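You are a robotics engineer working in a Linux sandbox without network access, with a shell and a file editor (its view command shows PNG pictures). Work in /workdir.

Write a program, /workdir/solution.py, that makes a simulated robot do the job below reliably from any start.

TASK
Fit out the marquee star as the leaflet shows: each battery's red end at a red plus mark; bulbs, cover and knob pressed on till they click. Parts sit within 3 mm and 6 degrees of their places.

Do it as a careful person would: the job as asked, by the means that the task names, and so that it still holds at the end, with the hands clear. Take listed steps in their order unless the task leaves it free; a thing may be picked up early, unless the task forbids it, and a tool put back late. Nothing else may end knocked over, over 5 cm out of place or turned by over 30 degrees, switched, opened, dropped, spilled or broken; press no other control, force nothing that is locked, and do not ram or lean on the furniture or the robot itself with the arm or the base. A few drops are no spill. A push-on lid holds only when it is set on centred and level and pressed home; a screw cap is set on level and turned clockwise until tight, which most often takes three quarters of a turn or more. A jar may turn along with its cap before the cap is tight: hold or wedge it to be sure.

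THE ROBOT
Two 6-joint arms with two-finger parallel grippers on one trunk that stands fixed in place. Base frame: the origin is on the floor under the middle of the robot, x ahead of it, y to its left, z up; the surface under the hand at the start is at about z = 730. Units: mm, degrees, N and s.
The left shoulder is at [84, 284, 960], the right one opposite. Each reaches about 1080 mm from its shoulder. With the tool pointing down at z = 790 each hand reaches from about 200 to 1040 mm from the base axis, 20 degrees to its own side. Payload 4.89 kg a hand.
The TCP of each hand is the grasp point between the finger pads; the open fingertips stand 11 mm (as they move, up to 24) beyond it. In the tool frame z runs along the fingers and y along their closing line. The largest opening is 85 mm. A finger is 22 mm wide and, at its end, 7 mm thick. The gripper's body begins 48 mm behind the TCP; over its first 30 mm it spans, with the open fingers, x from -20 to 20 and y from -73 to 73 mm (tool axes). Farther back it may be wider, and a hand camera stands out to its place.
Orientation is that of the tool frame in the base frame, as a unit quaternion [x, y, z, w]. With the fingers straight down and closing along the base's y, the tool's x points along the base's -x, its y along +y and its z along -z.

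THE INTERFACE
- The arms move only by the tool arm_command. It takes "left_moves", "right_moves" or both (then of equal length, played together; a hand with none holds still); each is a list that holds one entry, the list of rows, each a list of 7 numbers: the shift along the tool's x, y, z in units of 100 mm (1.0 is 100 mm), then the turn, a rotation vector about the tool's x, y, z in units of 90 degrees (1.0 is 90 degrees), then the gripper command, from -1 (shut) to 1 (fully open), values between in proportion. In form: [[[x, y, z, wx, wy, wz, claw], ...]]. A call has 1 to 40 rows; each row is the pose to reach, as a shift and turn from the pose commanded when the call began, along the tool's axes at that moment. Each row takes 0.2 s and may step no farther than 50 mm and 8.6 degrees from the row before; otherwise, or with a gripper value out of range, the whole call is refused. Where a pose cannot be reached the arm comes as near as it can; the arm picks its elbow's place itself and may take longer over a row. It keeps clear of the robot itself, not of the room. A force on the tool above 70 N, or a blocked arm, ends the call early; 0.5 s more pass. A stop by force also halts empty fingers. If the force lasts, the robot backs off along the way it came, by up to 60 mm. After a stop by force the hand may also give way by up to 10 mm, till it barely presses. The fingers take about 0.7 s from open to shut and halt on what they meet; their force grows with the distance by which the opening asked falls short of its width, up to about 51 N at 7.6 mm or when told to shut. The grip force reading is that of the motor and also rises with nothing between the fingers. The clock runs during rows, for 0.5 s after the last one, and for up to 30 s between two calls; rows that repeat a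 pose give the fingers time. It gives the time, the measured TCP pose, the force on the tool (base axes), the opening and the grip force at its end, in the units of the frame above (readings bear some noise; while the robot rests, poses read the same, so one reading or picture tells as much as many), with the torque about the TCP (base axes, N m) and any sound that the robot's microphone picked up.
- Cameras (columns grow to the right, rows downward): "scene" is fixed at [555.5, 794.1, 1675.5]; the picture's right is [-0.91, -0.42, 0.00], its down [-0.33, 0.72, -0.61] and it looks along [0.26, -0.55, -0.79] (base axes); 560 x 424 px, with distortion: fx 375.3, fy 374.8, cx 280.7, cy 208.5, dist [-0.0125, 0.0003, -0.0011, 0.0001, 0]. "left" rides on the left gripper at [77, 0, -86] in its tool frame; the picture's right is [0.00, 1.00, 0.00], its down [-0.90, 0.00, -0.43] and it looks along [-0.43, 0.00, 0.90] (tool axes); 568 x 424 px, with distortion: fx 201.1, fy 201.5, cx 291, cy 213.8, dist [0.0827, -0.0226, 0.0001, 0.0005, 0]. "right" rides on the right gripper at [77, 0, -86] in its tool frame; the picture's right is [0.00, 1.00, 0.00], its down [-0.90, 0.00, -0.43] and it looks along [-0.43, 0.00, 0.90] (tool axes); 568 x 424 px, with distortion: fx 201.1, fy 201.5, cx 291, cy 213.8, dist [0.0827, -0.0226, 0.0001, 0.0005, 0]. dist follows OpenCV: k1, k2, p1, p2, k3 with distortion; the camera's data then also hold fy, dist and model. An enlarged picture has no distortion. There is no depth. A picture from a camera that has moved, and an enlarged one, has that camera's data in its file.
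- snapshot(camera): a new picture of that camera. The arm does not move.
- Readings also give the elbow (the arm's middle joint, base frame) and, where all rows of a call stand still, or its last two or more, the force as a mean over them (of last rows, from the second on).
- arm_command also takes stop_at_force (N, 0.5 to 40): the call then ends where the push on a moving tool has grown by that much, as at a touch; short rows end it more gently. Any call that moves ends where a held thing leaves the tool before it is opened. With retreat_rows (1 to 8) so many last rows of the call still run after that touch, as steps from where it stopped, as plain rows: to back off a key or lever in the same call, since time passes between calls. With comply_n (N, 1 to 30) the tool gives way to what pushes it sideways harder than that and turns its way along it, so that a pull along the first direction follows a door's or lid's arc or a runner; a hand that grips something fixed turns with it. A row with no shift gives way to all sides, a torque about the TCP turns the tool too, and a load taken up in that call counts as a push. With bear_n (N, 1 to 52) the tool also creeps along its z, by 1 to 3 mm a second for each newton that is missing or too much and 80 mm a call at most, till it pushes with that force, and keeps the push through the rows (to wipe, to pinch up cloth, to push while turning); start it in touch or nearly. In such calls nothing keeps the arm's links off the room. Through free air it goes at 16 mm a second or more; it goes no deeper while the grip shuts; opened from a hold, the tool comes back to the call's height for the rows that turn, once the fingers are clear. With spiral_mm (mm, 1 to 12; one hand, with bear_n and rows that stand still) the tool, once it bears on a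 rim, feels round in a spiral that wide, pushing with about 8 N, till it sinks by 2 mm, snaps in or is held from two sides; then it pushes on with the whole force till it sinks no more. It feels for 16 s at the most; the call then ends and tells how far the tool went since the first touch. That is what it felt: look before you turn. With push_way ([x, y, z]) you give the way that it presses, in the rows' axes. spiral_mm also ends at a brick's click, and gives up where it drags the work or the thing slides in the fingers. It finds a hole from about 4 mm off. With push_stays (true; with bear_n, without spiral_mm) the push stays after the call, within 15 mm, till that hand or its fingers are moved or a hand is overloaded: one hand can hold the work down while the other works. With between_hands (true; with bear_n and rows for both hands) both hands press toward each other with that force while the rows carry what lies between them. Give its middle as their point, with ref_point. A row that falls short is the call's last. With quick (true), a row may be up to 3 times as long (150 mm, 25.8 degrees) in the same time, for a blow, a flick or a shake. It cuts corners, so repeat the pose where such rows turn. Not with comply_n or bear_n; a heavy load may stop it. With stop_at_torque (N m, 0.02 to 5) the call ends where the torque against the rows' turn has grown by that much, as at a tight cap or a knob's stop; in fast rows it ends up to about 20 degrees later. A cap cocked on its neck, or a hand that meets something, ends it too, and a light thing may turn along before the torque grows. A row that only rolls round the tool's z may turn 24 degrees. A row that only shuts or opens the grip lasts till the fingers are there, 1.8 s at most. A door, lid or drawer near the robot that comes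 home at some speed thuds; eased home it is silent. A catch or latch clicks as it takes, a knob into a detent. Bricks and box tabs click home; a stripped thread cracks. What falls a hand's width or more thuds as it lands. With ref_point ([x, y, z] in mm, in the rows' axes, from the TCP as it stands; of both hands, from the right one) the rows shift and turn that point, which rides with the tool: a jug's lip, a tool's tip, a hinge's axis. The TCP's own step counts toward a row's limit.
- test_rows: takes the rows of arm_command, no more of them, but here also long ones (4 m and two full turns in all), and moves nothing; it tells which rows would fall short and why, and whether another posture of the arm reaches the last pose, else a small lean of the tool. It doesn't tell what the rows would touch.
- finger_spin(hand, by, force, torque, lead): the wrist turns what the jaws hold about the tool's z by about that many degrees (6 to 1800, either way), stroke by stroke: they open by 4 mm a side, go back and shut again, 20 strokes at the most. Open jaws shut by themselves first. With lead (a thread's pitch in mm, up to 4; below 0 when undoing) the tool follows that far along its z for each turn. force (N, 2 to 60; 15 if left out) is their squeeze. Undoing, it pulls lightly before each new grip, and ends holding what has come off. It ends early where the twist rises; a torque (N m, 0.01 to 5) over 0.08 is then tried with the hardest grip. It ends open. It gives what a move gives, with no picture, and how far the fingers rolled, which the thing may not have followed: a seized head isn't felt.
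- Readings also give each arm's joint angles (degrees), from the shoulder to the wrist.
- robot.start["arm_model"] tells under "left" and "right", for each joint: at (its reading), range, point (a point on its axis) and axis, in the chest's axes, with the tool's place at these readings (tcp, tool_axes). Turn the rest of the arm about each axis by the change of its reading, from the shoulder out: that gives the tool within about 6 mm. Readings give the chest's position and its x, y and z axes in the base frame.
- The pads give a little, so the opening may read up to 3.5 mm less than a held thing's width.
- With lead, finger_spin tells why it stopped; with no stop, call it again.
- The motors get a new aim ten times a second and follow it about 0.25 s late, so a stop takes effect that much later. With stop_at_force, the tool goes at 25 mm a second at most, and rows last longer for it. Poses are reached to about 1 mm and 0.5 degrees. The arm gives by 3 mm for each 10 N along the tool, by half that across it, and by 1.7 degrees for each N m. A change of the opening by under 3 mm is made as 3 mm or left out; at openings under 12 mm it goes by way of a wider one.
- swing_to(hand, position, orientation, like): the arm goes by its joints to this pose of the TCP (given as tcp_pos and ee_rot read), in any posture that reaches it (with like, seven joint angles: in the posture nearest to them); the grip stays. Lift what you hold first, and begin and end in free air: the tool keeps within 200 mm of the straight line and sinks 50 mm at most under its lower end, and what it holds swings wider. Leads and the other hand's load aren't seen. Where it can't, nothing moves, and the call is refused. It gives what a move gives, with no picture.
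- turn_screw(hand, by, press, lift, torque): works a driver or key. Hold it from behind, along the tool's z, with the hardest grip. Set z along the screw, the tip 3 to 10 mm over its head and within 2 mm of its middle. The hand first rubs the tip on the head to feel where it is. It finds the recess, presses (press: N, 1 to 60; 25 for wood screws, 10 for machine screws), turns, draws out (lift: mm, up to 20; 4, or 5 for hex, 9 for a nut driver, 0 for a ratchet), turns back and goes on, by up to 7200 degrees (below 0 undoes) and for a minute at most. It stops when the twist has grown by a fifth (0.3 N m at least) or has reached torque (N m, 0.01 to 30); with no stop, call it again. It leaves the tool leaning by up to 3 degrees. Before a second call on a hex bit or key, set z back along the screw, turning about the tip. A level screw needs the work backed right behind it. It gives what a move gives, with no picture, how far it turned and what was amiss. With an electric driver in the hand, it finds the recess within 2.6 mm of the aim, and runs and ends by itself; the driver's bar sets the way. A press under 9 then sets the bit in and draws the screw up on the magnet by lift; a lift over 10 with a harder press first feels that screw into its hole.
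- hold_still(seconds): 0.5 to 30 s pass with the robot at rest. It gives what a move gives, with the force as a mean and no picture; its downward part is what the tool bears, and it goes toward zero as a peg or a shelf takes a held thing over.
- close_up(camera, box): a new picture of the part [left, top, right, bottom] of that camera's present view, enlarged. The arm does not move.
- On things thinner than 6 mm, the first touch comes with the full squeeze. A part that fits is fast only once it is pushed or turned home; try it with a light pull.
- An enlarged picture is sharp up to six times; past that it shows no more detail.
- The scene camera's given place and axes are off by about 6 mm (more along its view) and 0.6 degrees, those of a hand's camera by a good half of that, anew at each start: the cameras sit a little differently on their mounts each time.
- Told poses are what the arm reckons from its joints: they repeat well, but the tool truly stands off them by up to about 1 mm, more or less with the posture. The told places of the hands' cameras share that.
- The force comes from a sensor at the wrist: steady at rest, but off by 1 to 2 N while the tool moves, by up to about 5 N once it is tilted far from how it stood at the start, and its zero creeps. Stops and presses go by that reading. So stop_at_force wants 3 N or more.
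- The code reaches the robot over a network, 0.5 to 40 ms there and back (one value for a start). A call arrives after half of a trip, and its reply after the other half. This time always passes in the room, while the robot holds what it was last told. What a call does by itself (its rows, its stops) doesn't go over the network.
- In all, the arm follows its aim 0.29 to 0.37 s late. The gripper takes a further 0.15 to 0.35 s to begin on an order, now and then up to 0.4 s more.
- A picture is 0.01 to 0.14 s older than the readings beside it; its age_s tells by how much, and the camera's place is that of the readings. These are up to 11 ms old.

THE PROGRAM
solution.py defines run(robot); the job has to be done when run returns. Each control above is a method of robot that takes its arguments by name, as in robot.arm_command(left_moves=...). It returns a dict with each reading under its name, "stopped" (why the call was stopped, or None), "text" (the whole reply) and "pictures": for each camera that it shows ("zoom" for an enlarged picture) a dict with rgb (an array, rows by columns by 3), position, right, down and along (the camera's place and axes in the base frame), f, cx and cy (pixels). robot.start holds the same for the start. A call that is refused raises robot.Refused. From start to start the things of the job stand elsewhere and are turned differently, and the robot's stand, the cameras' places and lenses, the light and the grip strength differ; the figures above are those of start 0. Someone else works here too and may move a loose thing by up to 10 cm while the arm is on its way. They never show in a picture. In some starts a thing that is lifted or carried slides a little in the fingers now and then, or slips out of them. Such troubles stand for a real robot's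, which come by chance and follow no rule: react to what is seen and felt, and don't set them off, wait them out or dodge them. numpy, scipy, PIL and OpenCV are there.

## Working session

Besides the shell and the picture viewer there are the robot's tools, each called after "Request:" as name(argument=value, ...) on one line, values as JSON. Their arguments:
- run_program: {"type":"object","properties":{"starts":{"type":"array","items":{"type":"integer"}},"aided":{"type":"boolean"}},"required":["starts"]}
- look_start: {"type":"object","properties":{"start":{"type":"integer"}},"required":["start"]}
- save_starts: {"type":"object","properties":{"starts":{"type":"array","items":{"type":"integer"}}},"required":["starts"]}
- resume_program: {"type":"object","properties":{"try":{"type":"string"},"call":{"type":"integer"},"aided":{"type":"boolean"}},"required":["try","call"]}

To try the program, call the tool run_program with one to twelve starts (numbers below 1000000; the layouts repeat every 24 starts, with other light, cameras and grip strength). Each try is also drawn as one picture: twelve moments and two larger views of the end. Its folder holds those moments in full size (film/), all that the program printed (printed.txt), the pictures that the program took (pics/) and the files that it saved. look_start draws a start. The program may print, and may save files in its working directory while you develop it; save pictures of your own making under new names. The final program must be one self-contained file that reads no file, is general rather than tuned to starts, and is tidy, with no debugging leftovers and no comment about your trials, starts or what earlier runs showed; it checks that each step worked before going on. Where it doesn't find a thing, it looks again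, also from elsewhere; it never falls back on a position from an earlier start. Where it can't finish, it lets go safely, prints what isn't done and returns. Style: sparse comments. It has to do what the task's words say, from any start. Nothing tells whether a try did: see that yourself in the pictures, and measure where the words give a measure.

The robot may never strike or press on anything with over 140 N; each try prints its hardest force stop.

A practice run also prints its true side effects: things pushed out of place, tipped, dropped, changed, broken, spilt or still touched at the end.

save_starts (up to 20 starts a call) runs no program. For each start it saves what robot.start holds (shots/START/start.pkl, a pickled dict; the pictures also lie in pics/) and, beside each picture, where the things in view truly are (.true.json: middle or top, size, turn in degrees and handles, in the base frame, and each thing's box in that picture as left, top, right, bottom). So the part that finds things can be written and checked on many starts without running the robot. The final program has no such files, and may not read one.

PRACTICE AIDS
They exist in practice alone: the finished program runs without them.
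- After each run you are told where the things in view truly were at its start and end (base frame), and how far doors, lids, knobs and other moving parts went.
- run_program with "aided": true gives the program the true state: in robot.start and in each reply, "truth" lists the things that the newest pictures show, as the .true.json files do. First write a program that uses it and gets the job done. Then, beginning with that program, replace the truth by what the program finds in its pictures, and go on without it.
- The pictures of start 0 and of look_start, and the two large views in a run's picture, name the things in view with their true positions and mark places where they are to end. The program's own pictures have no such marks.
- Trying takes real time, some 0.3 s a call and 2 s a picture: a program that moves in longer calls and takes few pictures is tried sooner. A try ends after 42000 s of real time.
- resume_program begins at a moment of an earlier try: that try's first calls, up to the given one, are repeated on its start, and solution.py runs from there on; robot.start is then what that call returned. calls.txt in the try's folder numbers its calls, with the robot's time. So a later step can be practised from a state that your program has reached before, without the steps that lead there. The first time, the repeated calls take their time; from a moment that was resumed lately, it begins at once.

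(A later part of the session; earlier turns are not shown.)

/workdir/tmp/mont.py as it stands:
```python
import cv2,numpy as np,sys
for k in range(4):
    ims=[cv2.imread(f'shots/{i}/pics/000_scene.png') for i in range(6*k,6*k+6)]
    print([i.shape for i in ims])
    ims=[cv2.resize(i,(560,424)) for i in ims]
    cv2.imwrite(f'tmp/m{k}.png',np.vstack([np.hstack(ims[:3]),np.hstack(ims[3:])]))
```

```bash
cd /workdir && wc -l src/*.py && cat build.sh py off.py mont.py
```

```text
  243 src/a_base.py
  130 src/b_outline.py
  125 src/c_star.py
  206 src/d_parts.py
   45 src/dev.py
  141 src/e_desk.py
  121 src/f_plan.py
  471 src/g_job.py
 1482 total
#!/bin/bash
cd /workdir
if [ "$1" = final ]; then cat src/[a-z]_*.py > solution.py; else cat src/[a-z]_*.py src/dev.py > solution.py; fi
python3 -m py_compile solution.py
#!/bin/bash
PYTHONPATH=/workdir:$PYTHONPATH exec python3 "$@"
import glob,pickle,sys,json
for f in sorted(glob.glob('/workdir/src/[a-z]_*.py')): exec(compile(open(f).read(),f,'exec'))
np.set_printoptions(precision=2,suppress=True,linewidth=170)
class FA:
    def __init__(s,side,m): s.side=side; s.mount=Pose(*m); s.correction=Pose(); s.opening=85; s.white=np.ones(3,np.float32)
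def load(run):
    out=[];arms={}
    for d in pickle.load(open(glob.glob(f'/workdir/runs/{run}*/views.pkl')[0],'rb')):
        a=None
        if d['side']:
            a=arms.setdefault(d['side'],FA(d['side'],d['mount'])); a.correction=Pose(*d['corr']); a.white=d.get('white',a.white)
        R=d['told'][1]
        v=View(dict(rgb=cv2.imdecode(d['png'],1),position=d['told'][0],right=R[:,0],along=R[:,2],f=d['f'][0],fy=d['f'][1],cx=d['c'][0],cy=d['c'][1],dist=d['dist']),a)
        v.c=np.array(d['c']); v.opening=d['opening']; v.tag=d['tag']; v.d=d; out.append(v)
    return out,arms
def save(f,rgb): cv2.imwrite(f,np.ascontiguousarray(rgb[...,::-1]))
def ortho(v,o,ex,ey,xr,yr,s=3,grid=10):
    xs=np.arange(xr[0],xr[1],1/s); ys=np.arange(yr[0],yr[1],1/s)
    P=np.asarray(o)+xs[None,:,None]*ex+ys[:,None,None]*ey
    uv=v.project(P).astype(np.float32)
    im=cv2.remap(v.rgb,uv[...,0],uv[...,1],cv2.INTER_LINEAR)
    if grid:
        im=(255*(im/255.)**0.6).astype(np.uint8); g=im.copy()
        for x in range(int(np.ceil(xr[0]/grid))*grid,int(xr[1]),grid):
            cv2.line(g,(int((x-xr[0])*s),0),(int((x-xr[0])*s),9999),(0,255,255),1)
        for y in range(int(np.ceil(yr[0]/grid))*grid,int(yr[1]),grid):
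            cv2.line(g,(0,int((y-yr[0])*s)),(9999,int((y-yr[0])*s)),(0,255,255),1)
        im=cv2.addWeighted(im,.7,g,.3,0)
        for x in range(int(np.ceil(xr[0]/grid/2))*grid*2,int(xr[1]),grid*2): cv2.putText(im,str(x),(int((x-xr[0])*s)-8,12),0,.4,(255,0,0),1)
        for y in range(int(np.ceil(yr[0]/grid/2))*grid*2,int(yr[1]),grid*2): cv2.putText(im,str(y),(0,int((y-yr[0])*s)+4),0,.4,(255,0,0),1)
    return im
def tile(ims,cols):
    h=max(i.shape[0] for i in ims); w=max(i.shape[1] for i in ims)
    ims=[np.pad(i,((0,h-i.shape[0]),(0,w-i.shape[1]),(0,0))) for i in ims]
    while len(ims)%cols: ims.append(ims[0]*0)
    return np.vstack([np.hstack(ims[i:i+cols]) for i in range(0,len(ims),cols)])
import cv2,numpy as np,sys
out=sys.argv[1]; cols=int(sys.argv[2]); fs=sys.argv[3:]
ims=[]
for f in fs:
    i=cv2.imread(f); c=np.zeros((430,572,3),np.uint8)
    s=min(1,430/i.shape[0],572/i.shape[1])
    if s<1: i=cv2.resize(i,None,fx=s,fy=s,interpolation=cv2.INTER_AREA)
    c[:i.shape[0],:i.shape[1]]=i[:430,:572]
    cv2.putText(c,f.split('/')[-1][:-4],(3,14),0,0.5,(0,255,255),1); ims.append(c)
while len(ims)%cols: ims.append(ims[0]*0)
cv2.imwrite(out,np.vstack([np.hstack(ims[i:i+cols]) for i in range(0,len(ims),cols)]))
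```

```bash
cd /workdir && cat src/a_base.py src/b_outline.py
```

```text
import functools
import itertools

import cv2
import numpy as np
from scipy import ndimage
from scipy.optimize import least_squares
from scipy.spatial.transform import Rotation

X, Y, Z = np.eye(3)
TABLE = 730.0


class Trouble(Exception):
    """A step did not work."""


# ---------------------------------------------------------------- geometry

def unit(v):
    return v / np.linalg.norm(v, axis=-1, keepdims=True)


def turn(axis, degrees):
    return Rotation.from_rotvec(np.asarray(axis, float) * degrees, degrees=True).as_matrix()


def heading(degrees):
    return np.array([np.cos(np.radians(degrees)), np.sin(np.radians(degrees)), 0.0])


def bearing(v):
    return np.degrees(np.arctan2(v[1], v[0]))


def angle(a, b):
    return np.degrees(np.arccos(np.clip(unit(a) @ unit(b), -1, 1)))


def wrap(degrees, period=360):
    return (degrees + period / 2) % period - period / 2


def axes_from(z, x):
    """Right-handed axes with this z and an x as near as possible to the given one."""
    z = unit(z)
    y = unit(np.cross(z, x))
    return np.column_stack([np.cross(y, z), y, z])


class Pose:
    def __init__(self, p=(0, 0, 0), R=None):
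        self.p = np.array(p, float)
        self.R = np.eye(3) if R is None else np.array(R, float)
        self.x, self.y, self.z = self.R.T

    def __matmul__(self, other):
        return Pose(self(other.p), self.R @ other.R)

    def __call__(self, points):
        return np.asarray(points, float) @ self.R.T + self.p

    def inv(self):
        return Pose(-self.R.T @ self.p, self.R.T)

    def shifted(self, by):
        return Pose(self.p + by, self.R)


class View:
    """A picture, with the place of the camera as told and as corrected by its hand's calibration."""

    def __init__(self, picture, arm=None):
        self.rgb = np.asarray(picture["rgb"], np.uint8)
        self.shades = self.rgb.astype(np.float32) / 255
        self.told = Pose(picture["position"], axes_from(np.array(picture["along"]), np.array(picture["right"])))
        self.f = np.array([picture["f"], picture.get("fy", picture["f"])])
        self.c = np.array([picture["cx"], picture["cy"]])
        self.dist = np.array(picture.get("dist", np.zeros(5)), float)
        self.arm = arm
        self.opening = arm.opening if arm else None

    def colours(self):
        return Colours(self)

    @property
    def pose(self):
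        return self.told @ self.arm.correction if self.arm else self.told

    @property
    def tool(self):
        return self.told @ self.arm.mount.inv()

    def project(self, points):
        pose = self.pose
        q = (np.asarray(points, float) - pose.p) @ pose.R
        depth = np.maximum(q[..., 2], 1.0)
        x, y = q[..., 0] / depth, q[..., 1] / depth
        if self.dist.any():
            k1, k2, p1, p2, k3 = self.dist
            r2 = np.minimum(x * x + y * y, 3.2)
            k = 1 + r2 * (k1 + r2 * (k2 + r2 * k3))
            x, y = x * k + 2 * p1 * x * y + p2 * (r2 + 2 * x * x), y * k + p1 * (r2 + 2 * y * y) + 2 * p2 * x * y
        return np.stack([x, y], -1) * self.f + self.c

    def rays(self, pixels):
        matrix = np.array([[self.f[0], 0, self.c[0]], [0, self.f[1], self.c[1]], [0, 0, 1]])
        xy = cv2.undistortPoints(np.asarray(pixels, float).reshape(-1, 1, 2), matrix, self.dist).reshape(-1, 2)
        return unit(np.column_stack([xy, np.ones(len(xy))]) @ self.pose.R.T)

    def on_level(self, pixels, z):
        rays, eye = self.rays(pixels), self.pose.p
        return eye + rays * ((z - eye[2]) / rays[:, 2:])

    def scale_at(self, point):
        """Pixels to the mm."""
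        return self.f[0] / max((point - self.pose.p) @ self.pose.z, 20)

    def shows(self, pixels, margin=2):
        size = np.array(self.rgb.shape[1::-1])
        return np.all((pixels >= margin) & (pixels <= size - 1 - margin), -1)


# ---------------------------------------------------------------- the arms

class Arm:
    def __init__(self, robot, side):
        self.robot, self.side = robot, side
        start = robot.start
        self.read(start)
        self.claw, self.holding, self.level = 1.0, None, TABLE
        self.mount = self.pose.inv() @ View(start["pictures"][side]).told
        self.correction = Pose()
        self.white = np.ones(3, np.float32)
        self.lens = View(start["pictures"][side], self)
        model = start["arm_model"][side]
        point, across = np.array(model["point"]), np.array(model["axis"][1])
        flat = point - np.outer(point @ across, across)
        self.shoulder = point[0] + start["chest position"]
        self.upper, self.fore = np.linalg.norm(flat[3] - flat[1]), np.linalg.norm(flat[4] - flat[3])
        self.offset = (point[5] - point[0]) @ across
        to_tcp = np.array(model["tcp"]) - point[5]
        self.link = abs(to_tcp @ model["axis"][5])
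        self.hand = abs(to_tcp @ model["axis"][6])

    def read(self, reply):
        self.reply = reply
        self.pose = Pose(reply[self.side + "_tcp_pos"], Rotation.from_quat(reply[self.side + "_ee_rot"]).as_matrix())
        self.opening = reply[self.side + "_opening"]
        self.force = np.array(reply[self.side + "_wrist_force"])
        return reply

    def wrist(self, p, z):
        """The wrist's middle, the normal of the arm's plane and the direction of the last link."""
        middle = p - self.hand * z
        out = middle - self.shoulder
        swing = bearing(out) - np.degrees(np.arcsin(np.clip(self.offset / np.hypot(*out[:2]), -1, 1)))
        across = heading(swing + 90)
        return middle, across, unit(np.cross(z, across))

    def roll(self, pose):
        link = self.wrist(pose.p, pose.z)[2]
        return np.degrees(np.arctan2(np.cross(-link, pose.x) @ pose.z, -link @ pose.x))

    def rolled(self, p, z, roll):
        return Pose(p, axes_from(z, -self.wrist(p, z)[2]) @ turn(Z, roll))

    def slack(self, pose):
        """By how many mm the arm could stretch further."""
        middle, across, link = self.wrist(pose.p, pose.z)
        return self.upper + self.fore - np.linalg.norm(middle - self.link * link - self.offset * across - self.shoulder)

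    def reaches(self, pose):
        return 14 < self.slack(pose) < 520 and abs(self.roll(pose)) < 168

    def between(self, a, b, step=40.0):
        """Poses from a to b on a straight line, with the wrist rolling the way its joint allows."""
        roll_a, roll_b = self.roll(a), self.roll(b)
        n = max(1, int(np.ceil(np.linalg.norm(b.p - a.p) / step)))
        while True:
            way = [self.rolled(a.p + s * (b.p - a.p), unit(a.z + s * (b.z - a.z)), roll_a + s * (roll_b - roll_a))
                   for s in np.arange(1, n + 1) / n]
            worst = max(np.degrees(Rotation.from_matrix(u.R.T @ v.R).magnitude()) for u, v in zip([a] + way, way))
            if worst < 8.2:
                return way
            n = max(n + 1, int(np.ceil(n * worst / 8.0)))

    def command(self, poses, **options):
        back = self.pose.inv()
        rows = []
        for pose in poses:
            step = back @ pose
            rows.append([*map(float, step.p / 100), *map(float, Rotation.from_matrix(step.R).as_rotvec(degrees=True) / 90), self.claw])
        return self.read(self.robot.arm_command(**{self.side + "_moves": [rows]}, **options))

    def go(self, *goals, step=40.0, rest=1, **options):
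        """Moves through the goals; tells whether the arm got there without a stop."""
        way = []
        for goal in goals:
            way += self.between(way[-1] if way else self.pose, goal, step)
        way += [way[-1]] * rest
        while way:
            n = 1
            while n < min(40, len(way)) and Rotation.from_matrix(self.pose.R.T @ way[n].R).magnitude() < 2.6:
                n += 1
            if self.command(way[:n], **options)["stopped"]:
                return False
            way = way[n:]
        return True

    def set_opening(self, mm):
        self.claw = float(np.clip(mm / 42.5 - 1, -1, 1))

    def grip(self, mm):
        self.set_opening(mm)
        self.command([self.pose] * 3)

    def snapshot(self):
        return View(self.robot.snapshot(camera=self.side)["pictures"][self.side], self)

    def close_up(self, point, radius):
        """An enlarged picture of the ball of this radius about the point."""
        self.lens.told = self.pose @ self.mount
        pixels = self.lens.project(point + radius * BALL)
        size = np.array(self.lens.rgb.shape[1::-1])
        half = size / 2 * np.clip(np.max(np.ptp(pixels, axis=0) / size), 1 / 6, 0.95)
        middle = np.clip((pixels.min(0) + pixels.max(0)) / 2, half, size - half)
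        box = [int(round(v)) for v in (*(middle - half), *(middle + half))]
        return View(self.robot.close_up(camera=self.side, box=box)["pictures"]["zoom"], self)

    def aimed(self, point, distance, R, off=0.0):
        """The tool pose with axes R whose camera has the point that far ahead, off degrees above its middle."""
        ahead = self.mount.R @ turn(X, off) @ Z
        return Pose(point - R @ (self.mount.p + distance * ahead), R)


BALL = unit(np.array([v for v in itertools.product((-1.0, 0.0, 1.0), repeat=3) if any(v)]))


def leaning(way, tilt):
    """Tool axes pointing down and by tilt degrees toward the bearing way, the camera on the side away from it."""
    return turn(Z, way) @ turn(Y, 180 - tilt)


# ---------------------------------------------------------------- shapes and their outlines

def box(xs, ys, zs):
    return np.array(list(itertools.product(xs, ys, zs)), float)


def lathe(profile, n=28):
    """Points of a body turned about z; the profile lists (radius, z)."""
    a = np.arange(n) * 2 * np.pi / n
    return np.concatenate([np.column_stack([r * np.cos(a), r * np.sin(a), np.full(n, z)]) for r, z in profile])


def fingertip(opening):
    """How far the fingertips stand beyond the TCP."""
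    return np.sqrt(57.15 ** 2 - (opening / 2 - 5.1) ** 2) - 32.4


def finger_bodies(opening):
    tip, y = fingertip(opening), opening / 2
    bodies = [box((-21, 21), (-30, 30), (-60, -47))]
    for s in (1, -1):
        bodies += [box((-12, 12), (s * (y - 1), s * (y + 9)), (tip - 38, tip + 1)),
                   box((-9, 9), (s * y, s * (y + 15)), (tip - 38, tip - 5)),
                   np.vstack([box((-16, 16), (s * y, s * (y + 32)), (tip - 38,)), box((-21, 21), (s * 6, s * 72), (-75,))])]
    return bodies


def silhouette(view, bodies, grow=0):
    mask = np.zeros(view.rgb.shape[:2], np.uint8)
    for body in bodies:
        hull = cv2.convexHull(np.clip(view.project(body), -20000, 20000).round().astype(np.int32))
        cv2.fillConvexPoly(mask, hull, 1)
    return cv2.dilate(mask, np.ones((2 * grow + 1,) * 2, np.uint8)) > 0


def behind_fingers(view, grow=2):
    if view.arm is None:
        return np.zeros(view.rgb.shape[:2], bool)
    return silhouette(view, [view.tool(body) for body in finger_bodies(view.opening)], grow)


class Outline:
    """The outline of a convex body in a picture whose likeness is high inside the body and low around it."""

    def __init__(self, view, likeness, body, hidden=None, beside=(), least=0.12, seen=None):
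        self.view, self.likeness, self.body = view, likeness, body
        self.hidden = behind_fingers(view) if hidden is None else hidden
        self.beside, self.least, self.seen = beside, least, seen

    def match(self, bodies, reach):
        """Looks for the edge within reach mm of where the bodies put it."""
        view, points = self.view, bodies[self.body]
        pixels = view.project(points)
        self.scale = view.scale_at(points.mean(0))
        hull = cv2.convexHull(pixels.astype(np.float32), returnPoints=False).ravel()
        sides = pixels[np.roll(hull, -1)] - pixels[hull]
        lengths = np.linalg.norm(sides, axis=1) + 1e-9
        ends = np.cumsum(lengths)
        n = int(np.clip(ends[-1] / max(2.5, 1.2 * self.scale), 12, 120))
        along = (np.arange(n) + 0.5) * ends[-1] / n
        k = np.searchsorted(ends, along)
        self.i, self.j, self.s = hull[k], np.roll(hull, -1)[k], 1 - (ends[k] - along)[:, None] / lengths[k, None]
        normal = sides[k, ::-1] * [1, -1] / lengths[k, None]
        spots = self.spots(bodies)
        at = view.project(spots)
        width = int(np.ceil(max(reach * self.scale, 2.0))) + 4
        offsets = np.arange(-width, width + 0.1, 0.5)
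        lines = (at[:, None] + offsets[:, None] * normal[:, None]).astype(np.float32)
        likeness, rgb = (cv2.remap(image, lines, None, cv2.INTER_LINEAR, borderMode=cv2.BORDER_REPLICATE)
                         for image in (self.likeness, view.shades))
        drop = -12 * ndimage.gaussian_filter1d(likeness, 4.5, axis=1, order=1, mode="nearest")
        contrast = 5 * np.linalg.norm(ndimage.gaussian_filter1d(rgb, 1.6, axis=1, order=1, mode="nearest"), axis=2)
        peak = contrast >= ndimage.maximum_filter1d(contrast, 3, axis=1)
        score = np.clip(drop, 0, 0.6) * np.sqrt(np.minimum(contrast, 0.3)) * peak * (1 - 0.6 * (offsets / width) ** 2)
        best, rows = 8 + np.argmax(score[:, 8:-8], axis=1), np.arange(n)
        a, b, c = (contrast[rows, best + d] for d in (-1, 0, 1))
        shift = offsets[best] + 0.5 * np.clip((a - c) / np.minimum(2 * (a - 2 * b + c), -1e-6), -1, 1)
        edge = at + shift[:, None] * normal
        hidden = self.hidden | silhouette(view, [bodies[m] for m in self.beside], 2) if self.beside else self.hidden
        free = view.shows(at) & view.shows(edge)
        for uv in (at, edge):
            uv = np.clip(uv.round().astype(int), 0, np.array(hidden.shape[::-1]) - 1)
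            free &= ~hidden[uv[:, 1], uv[:, 0]]
        if self.seen:
            free &= self.seen(spots, view.pose.p)
        good = free & peak[rows, best] & (b > 0.04) & (drop[rows, best] > self.least)
        self.sought = int(free.sum())
        self.i, self.j, self.s, self.normal, self.edge = self.i[good], self.j[good], self.s[good], normal[good], edge[good]

    def spots(self, bodies):
        points = bodies[self.body]
        return points[self.i] * (1 - self.s) + points[self.j] * self.s

    def misfit(self, bodies):
        return np.sum((self.view.project(self.spots(bodies)) - self.edge) * self.normal, 1) / self.scale


def fit_outlines(outlines, bodies_at, spread, reaches=(4, 2, 1), extra=None, start=None):
    """Finds the numbers x, each within about its spread of zero, for which bodies_at(x) fits the outlines."""
    spread = np.array(spread, float)
    x = np.zeros(len(spread)) if start is None else np.array(start, float)
    for reach in reaches:
        bodies = bodies_at(x)
        for outline in outlines:
            outline.match(bodies, reach)
        matched = [outline for outline in outlines if len(outline.i)]
        soft = max(0.25, reach / 4)

        def residuals(x):
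            bodies = bodies_at(x)
            r = np.concatenate([outline.misfit(bodies) for outline in matched] + [[]])
            return np.concatenate([np.sign(r) * soft * np.sqrt(np.log1p((r / soft) ** 2)), x / spread, extra(x) if extra else []])

        x = least_squares(residuals, x, method="lm", max_nfev=12 * (len(x) + 1), xtol=1e-4, ftol=1e-4).x
    bodies = bodies_at(x)
    for outline in outlines:
        outline.agreed = int(np.sum(np.abs(outline.misfit(bodies)) < max(0.7, 0.8 / outline.scale)))
    return x


def agreement(outlines):
    """The share of the visible outline that lies on an edge."""
    return sum(o.agreed for o in outlines) / max(sum(o.sought for o in outlines), 10)


def nudged(pose, x):
    """The pose shifted by x[:3] mm and turned about its origin by x[3:6] degrees."""
    return Pose(pose.p + x[:3], Rotation.from_rotvec(x[3:6], degrees=True).as_matrix() @ pose.R)
```

```bash
cd /workdir && cat src/c_star.py src/d_parts.py
```

```text
# ---------------------------------------------------------------- the star
# Its frame stands on the table under the middle socket, with x toward the tip opposite the base.

SOCKET_TOP, RIM_TOP, BASE_TOP, BAY_TOP = 21.0, 26.0, 21.8, 28.3
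SOCKETS = np.array([[0.0, 0, 0]] + [r * heading(72 * k) for r in (50, 100) for k in range(5)])
SOCKET = lathe([(9.4, 11.8), (9.4, SOCKET_TOP)], 24)
BAY_AT, SHAFT_AT = np.array([-140.0, 35, 0]), np.array([-140.0, -55, 0])
BAY = box((-22, 22), (-31, 31), (BASE_TOP, BAY_TOP)) + BAY_AT
BASE = box((-170, -110), (-100, 100), (0, BASE_TOP))


def star_polygon(tip, notch):
    return np.array([(notch if k % 2 else tip) * heading(36 * k) for k in range(10)])


def over_rim(spots, eye, star):
    """Which spots inside the star are not hidden by its rim."""
    spots, eye = star.inv()(spots), star.inv()(eye)
    crossing = spots + (eye - spots) * ((RIM_TOP - spots[:, 2:]) / (eye[2] - spots[:, 2:]))
    inner = star_polygon(137, 66.5)[:, :2].astype(np.float32)
    return np.array([cv2.pointPolygonTest(inner, (float(x), float(y)), False) > 0 for x, y, _ in crossing], bool)


class Plan:
    """A map of the table seen from above: rows run along x, columns along y."""

    def __init__(self, xs, ys, cell):
        self.cell, self.corner = cell, np.array([xs[0], ys[0]], float)
        x, y = np.meshgrid(np.arange(*xs, cell), np.arange(*ys, cell), indexing="ij")
        self.xy = np.stack([x, y], -1).astype(float)
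        self.shape = x.shape

    def index(self, points):
        ij = np.round((np.asarray(points)[..., :2] - self.corner) / self.cell).astype(int)
        return np.clip(ij[..., 0], 0, self.shape[0] - 1), np.clip(ij[..., 1], 0, self.shape[1] - 1)

    def polygon(self, points, convex=True):
        corners = np.round((np.asarray(points)[:, 1::-1] - self.corner[::-1]) / self.cell * 8).astype(np.int32)
        mask = np.zeros(self.shape, np.uint8)
        cv2.fillPoly(mask, [cv2.convexHull(corners) if convex else corners], 1, shift=3)
        return mask > 0

    def seen(self, view, z, image=None):
        """The picture laid on the level z, and where it shows that level."""
        points = np.dstack([self.xy, np.full(self.shape, z)])
        pixels = view.project(points).astype(np.float32)
        u, v = pixels[..., 0], pixels[..., 1]
        valid = view.shows(pixels) & (unit(points - view.pose.p) @ view.pose.z > 0.5)
        valid &= cv2.remap(behind_fingers(view, 5).astype(np.uint8), u, v, cv2.INTER_NEAREST) == 0
        return cv2.remap(view.rgb if image is None else image, u, v, cv2.INTER_LINEAR), valid


def star_template(yaw):
    plan, pose = Plan((-200, 201), (-200, 201), 4), Pose(R=turn(Z, yaw))
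    pale = plan.polygon(pose(star_polygon(125, 62)), False) | plan.polygon(pose(BASE))
    around = ndimage.binary_dilation(pale, iterations=6) & ~ndimage.binary_dilation(pale, iterations=1)
    dark = plan.polygon(pose(BAY))
    for at in SOCKETS:
        dark |= plan.polygon(pose(SOCKET + at))
    pale &= ~dark
    return (pale / pale.sum() - 0.5 * dark / dark.sum() - 0.5 * around / around.sum()).astype(np.float32)


def spot_star(view):
    """The star's rough pose by its pale face and base."""
    plan = Plan((450, 1300), (-550, 750), 4)
    rgb, valid = plan.seen(view, TABLE + 15)
    if valid.sum() < 3000:
        return None
    low = rgb.min(2).astype(np.float32)
    pale = np.where(valid, np.clip(low / np.percentile(low[valid], 97), 0.45, 0.8) - 0.6, -0.05).astype(np.float32) / 0.35
    best = (0.3, None)
    for yaw in range(-180, 180, 4):
        _, score, _, (j, i) = cv2.minMaxLoc(cv2.filter2D(pale, -1, star_template(yaw), borderType=cv2.BORDER_CONSTANT))
        if score > best[0]:
            best = (score, Pose([*plan.xy[i, j], TABLE], turn(Z, yaw)))
    return best[1]


def darkness(view):
    value = view.rgb.max(2).astype(np.float32)
    return 1 - value / np.percentile(value, 85)


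def star_bodies(star):
    return [star(SOCKET + at) for at in SOCKETS] + [star(BAY)]


def star_outlines(view, star, filled=(), covered=False):
    """Outlines of the empty sockets and of the open battery bay."""
    dark, hidden, eye = darkness(view), behind_fingers(view, 4), view.pose.p
    outlines = [Outline(view, dark, k, hidden, seen=lambda spots, eye: over_rim(spots, eye, star))
                for k in range(len(SOCKETS)) if k not in filled and view.shows(view.project(star(SOCKETS[k] + 15 * Z)))]
    return outlines + ([] if covered else [Outline(view, dark, len(SOCKETS), hidden)])


def slid(star, x):
    return Pose(star.p + x[:3], turn(Z, x[3]) @ star.R)


def calibrate(arm, views, star):
    """Fits the mount of the arm's camera and the star's pose to views from all round; gives the star and the agreement."""
    outlines = [o for view in views for o in star_outlines(view, star)]

    def bodies_at(x):
        arm.correction = nudged(Pose(), x[4:])
        return star_bodies(slid(star, x))

    x = fit_outlines(outlines, bodies_at, [20, 20, 3, 5, 4, 4, 4, 0.5, 0.5, 0.5], (9, 6, 3, 1.5, 1))
    return slid(star, x), agreement(outlines)


def white_of(views, star):
    """The colour cast of a camera, from the star's white base."""
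    spots = star(box((-160, -140, -125), (-35, -25, -15, 80), (BASE_TOP,)))
    shades = []
    for view in views:
        pixels = view.project(spots)
        u, v = pixels[view.shows(pixels)].round().astype(int).T
        rgb = cv2.blur(view.rgb, (5, 5))[v, u].astype(np.float32)
        rgb = rgb[(rgb.max(1) < 250) & (rgb.min(1) > 100)]
        shades += list(rgb / rgb.mean(1, keepdims=True))
    return np.median(shades, 0) if shades else np.ones(3, np.float32)


# ---------------------------------------------------------------- colours

def chroma(rgb):
    share = np.asarray(rgb, np.float32)
    share = share / (share.sum(-1, keepdims=True) + 12)
    red, green, blue = np.moveaxis(share, -1, 0)
    return (red - green) * 0.707 + 1j * (red + green - 2 * blue) * 0.408


WOOD, MAT = chroma((177, 149, 112)), chroma((97, 82, 77))
# Each paint with its range of tones, in degrees round from the wood's tone.
PAINTS = {"yellow": ((205, 178, 67), 12, 50), "green": ((82, 158, 89), 60, 132), "teal": ((72, 166, 170), 134, 167),
          "blue": ((71, 126, 202), 168, 198), "purple": ((113, 81, 154), 200, 250), "pink": ((228, 140, 177), 252, 305),
          "red": ((184, 60, 57), 306, 331), "orange": ((213, 121, 69), 332, 351)}


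class Colours:
    def __init__(self, view):
        rgb = cv2.GaussianBlur(view.rgb.astype(np.float32), (0, 0), 0.6) / view.arm.white
        self.chroma, self.value = chroma(rgb), rgb.mean(2)
        self.free = ~behind_fingers(view, 3)
        tone = np.degrees(np.angle(self.chroma / WOOD - 0.5)) % 360
        self.masks = {}
        for paint, (_, low, high) in PAINTS.items():
            mask = (tone >= low - 1) & (tone < high + 1) & (self.strength(paint) > 0.45) & (self.value > 22) & self.free
            self.masks[paint] = cv2.morphologyEx(mask.astype(np.uint8), cv2.MORPH_OPEN, np.ones((3, 3), np.uint8)) > 0

    def strength(self, paint):
        full = chroma(PAINTS[paint][0])
        ground = WOOD * np.clip((full / WOOD).real, 0, 1)
        return ((self.chroma - ground) / (full - ground)).real

    def likeness(self, paints):
        maps = []
        for paint in paints:
            aside = np.abs(((self.chroma - WOOD / 2) / (chroma(PAINTS[paint][0]) - WOOD / 2)).imag)
            maps.append(np.clip(self.strength(paint) - 1.5 * np.maximum(aside - 0.25, 0), -0.3, 1))
        return np.max(maps, 0).astype(np.float32)

    def mask(self, paints):
        mask = np.any([self.masks[paint] for paint in paints], 0).astype(np.uint8)
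        return ndimage.binary_fill_holes(cv2.morphologyEx(mask, cv2.MORPH_CLOSE, np.ones((3, 3), np.uint8)))

    def grounds(self):
        """Where the picture shows wood (1) or a dark mat (2)."""
        tint = cv2.blur(np.dstack([self.chroma.real, self.chroma.imag]), (3, 3)) @ np.array([1, 1j]) / WOOD
        wood = (np.abs(np.angle(tint, deg=True)) < 11) & (np.abs(tint) > 0.55) & (np.abs(tint) < 1.5) & self.free
        bright = np.percentile(self.value[wood], 70) if wood.sum() > 500 else 170
        mat = (np.abs(tint - MAT / WOOD) < 0.33) & (self.value < 0.76 * bright) & (self.value > 0.2 * bright)
        return np.where(mat, 2, wood).astype(np.uint8)


# ---------------------------------------------------------------- the parts
# A part's z is its axis: from a bulb's stem to its dome, from the knob's hole to its top, toward a battery's red end.

class Kind:
    def __init__(self, name, body, thickness, stem=()):
        self.name, self.body, self.thickness = name, body, thickness
        self.pieces = [body] + list(stem)
        self.solid = np.vstack(self.pieces)
        self.middle = (body.min(0) + body.max(0)) / 2


def rounded_box(half_x, half_y, height, r):
    ball = lathe([(r * np.cos(a), r * np.sin(a)) for a in np.radians([-75, -30, 0, 30, 75])], 8)
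    return (box((r - half_x, half_x - r), (r - half_y, half_y - r), (r - 0.3, height - r))[:, None] + ball).reshape(-1, 3)


BULB = Kind("bulb", lathe([(13, 0), (13.85, 1), (13.85, 16.5), (12.7, 20.3), (9.9, 23.6), (5.5, 26), (1, 27)]), (9.5, 19),
            [lathe([(5.5, 0), (5.5, -8), (3.3, -11)], 12)])
KNOB = Kind("knob", lathe([(11, 0), (11, 16.1), (9.5, 18)]), (6, 16))
BATTERY = Kind("battery", lathe([(5.5, -24.7), (7, -23.2), (7, 23.2), (5.5, 24.7)], 20), (4, 9.4))
COVER = Kind("cover", rounded_box(34.5, 25.6, 19.3, 3), (12, 40))
SORTS = [(BULB, (paint,)) for paint in ("yellow", "red", "blue", "orange", "purple", "green")] + [
    (BATTERY, ("blue", "red")), (KNOB, ("pink",)), (COVER, ("teal",))]


class Part:
    """A loose part: first only spotted, with a pose once it has been fitted to close views."""

    def __init__(self, sort, at, rating=0.0):
        self.sort, (self.kind, self.paints) = sort, sort
        self.at, self.rating, self.pose = np.array(at, float), rating, None
        self.failures = 0

    def put(self, pose):
        self.pose, self.at = pose, pose(self.kind.middle)


def spots_of(view, sort):
    """The middles (pixels) of the patches that are as thick as a part of this sort, each with its thickness and area."""
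    kind, paints = sort
    mask = view.colours.mask(paints[:1])
    labels, _ = ndimage.label(mask)
    inside = cv2.distanceTransform(mask.astype(np.uint8), cv2.DIST_L2, 5)
    found = []
    for label, window in enumerate(ndimage.find_objects(labels), 1):
        v, u = np.nonzero(labels[window] == label)
        pixels = np.column_stack([u + window[1].start, v + window[0].start])
        if len(pixels) < 20 or view.rays(pixels[:1])[0, 2] > -0.3:
            continue
        scale = view.scale_at(view.on_level(pixels.mean(0), TABLE + 20)[0])
        radius = (inside[pixels[:, 1], pixels[:, 0]] + 0.3) / scale
        span = 17.5 if kind is BULB else 60
        left = np.ones(len(pixels), bool)
        while left.any():
            k = np.argmax(radius * left)
            if not kind.thickness[0] <= radius[k] <= kind.thickness[1]:
                break
            distance = np.linalg.norm(pixels - pixels[k], axis=1) / scale
            found.append((pixels[distance < span].mean(0), radius[k], np.sum(distance < 2 * span) / scale ** 2))
            left &= distance > 1.25 * span
    return found


def meeting(views, pixels):
    """The point nearest to the rays through these pixels, and by how much they miss it."""
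    rays = [view.rays(uv)[0] for view, uv in zip(views, pixels)]
    across = [np.eye(3) - np.outer(ray, ray) for ray in rays]
    point = np.linalg.lstsq(sum(across), sum(a @ view.pose.p for a, view in zip(across, views)), rcond=None)[0]
    return point, max(np.linalg.norm(a @ (point - view.pose.p)) for a, view in zip(across, views))


def overlap(view, mask, body):
    """How well the body's silhouette covers the mask about it, from 0 to 1."""
    pixels = view.project(body)
    pad = 7 * view.scale_at(body.mean(0))
    (u0, v0), (u1, v1) = np.clip([pixels.min(0) - pad, pixels.max(0) + pad], 0, mask.shape[::-1]).astype(int)
    if min(u1 - u0, v1 - v0) < 3:
        return 0.0
    drawn = np.zeros((v1 - v0, u1 - u0), np.uint8)
    cv2.fillConvexPoly(drawn, cv2.convexHull(np.clip(pixels - (u0, v0), -9999, 9999).round().astype(np.int32)), 1)
    drawn, seen = (drawn > 0) & view.colours.free[v0:v1, u0:u1], mask[v0:v1, u0:u1]
    return np.sum(drawn & seen) / max(np.sum(drawn | seen), 1)


def part_outline(view, sort, body=0, **options):
    others = view.colours.mask([paint for paint in PAINTS if paint not in sort[1] + ("yellow", "orange")])
    hidden = ~view.colours.free | (cv2.morphologyEx(others.astype(np.uint8), cv2.MORPH_OPEN, np.ones((9, 9), np.uint8)) > 0)
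    return Outline(view, view.colours.likeness(sort[1]), body, hidden, **options)


def refine(views, sort, pose, spread, reaches=(3, 1.5, 1)):
    """The pose fitted to the part's outline in the views, and the agreement."""
    kind = sort[0]
    outlines = [part_outline(view, sort) for view in views]
    about, back = pose @ Pose(kind.middle), Pose(-kind.middle)
    x = fit_outlines(outlines, lambda x: [(nudged(about, x) @ back)(kind.body)], spread, reaches)
    return nudged(about, x) @ back, agreement(outlines)


def attitudes(kind):
    if kind is COVER:
        return [turn(Z, yaw) @ lean for yaw in range(0, 180, 10) for lean in (np.eye(3), turn(X, 90), turn(Y, 90))]
    rings = [(0, 360), (30, 45), (60, 30), (90, 15), (120, 30), (150, 45), (180, 360)]
    return [turn(Z, yaw) @ turn(Y, tilt) for tilt, step in rings for yaw in range(0, 360, step)]


def measure(views, sort, at):
    """The pose of the part that is seen at this point, or None if no such part fits there."""
    kind, paints = sort
    patch = np.array([0, 0, -6.5]) if kind is BATTERY else kind.middle - (kind is BULB) * Z
    masks = [view.colours.mask(paints) for view in views]

    def cover(pose):
        return np.mean([overlap(view, mask, pose(kind.body)) for view, mask in zip(views, masks)])

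    guesses = sorted((Pose(at - R @ patch, R) for R in attitudes(kind)), key=cover, reverse=True)
    tried, best = [], (0.0, None)
    for guess in guesses[:14]:
        if len(tried) < 3 and all(angle(guess.z, other.z) > 40 for other in tried):
            tried.append(guess)
            pose, agreed = refine(views, sort, guess, [8, 8, 8, 30, 30, 30], (4, 3, 1.5, 1))
            covered = cover(pose)
            if agreed > 0.5 and covered > 0.6 and agreed + covered > best[0]:
                best = (agreed + covered, pose)
            if best[0] > 1.8 and kind is not KNOB:
                break
    return best[1]


def parts_in(views):
    """The parts that both close views show."""
    parts = []
    for sort in SORTS:
        first, second = (spots_of(view, sort) for view in views[:2])
        for spot, *_ in first:
            pairs = [meeting(views[:2], (spot, other)) for other, *_ in second]
            pairs = [(miss, at) for at, miss in pairs if miss < 6 and TABLE - 5 < at[2] < TABLE + 55]
            if pairs:
                parts.append(Part(sort, min(pairs, key=lambda pair: pair[0])[1]))
    return parts


def hole_shown(view, pose):
    """Whether the knob's end that faces the camera has the hole, and which end that is (-1 for the pose's bottom)."""
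    facing = unit(view.pose.p - pose(KNOB.middle)) @ pose.z
    if abs(facing) < 0.45:
        return None, 0
    end = 18.0 if facing > 0 else 0.0
    value = cv2.blur(view.colours.value, (3, 3))
    middle, ring = (cv2.remap(value, view.project(pose(lathe([(r, end) for r in radii], 16)))[None].astype(np.float32), None,
                              cv2.INTER_LINEAR) for radii in ((1, 2, 3, 4), (7,)))
    return np.percentile(middle, 10) < 0.9 * np.percentile(ring, 30), np.sign(facing)
```

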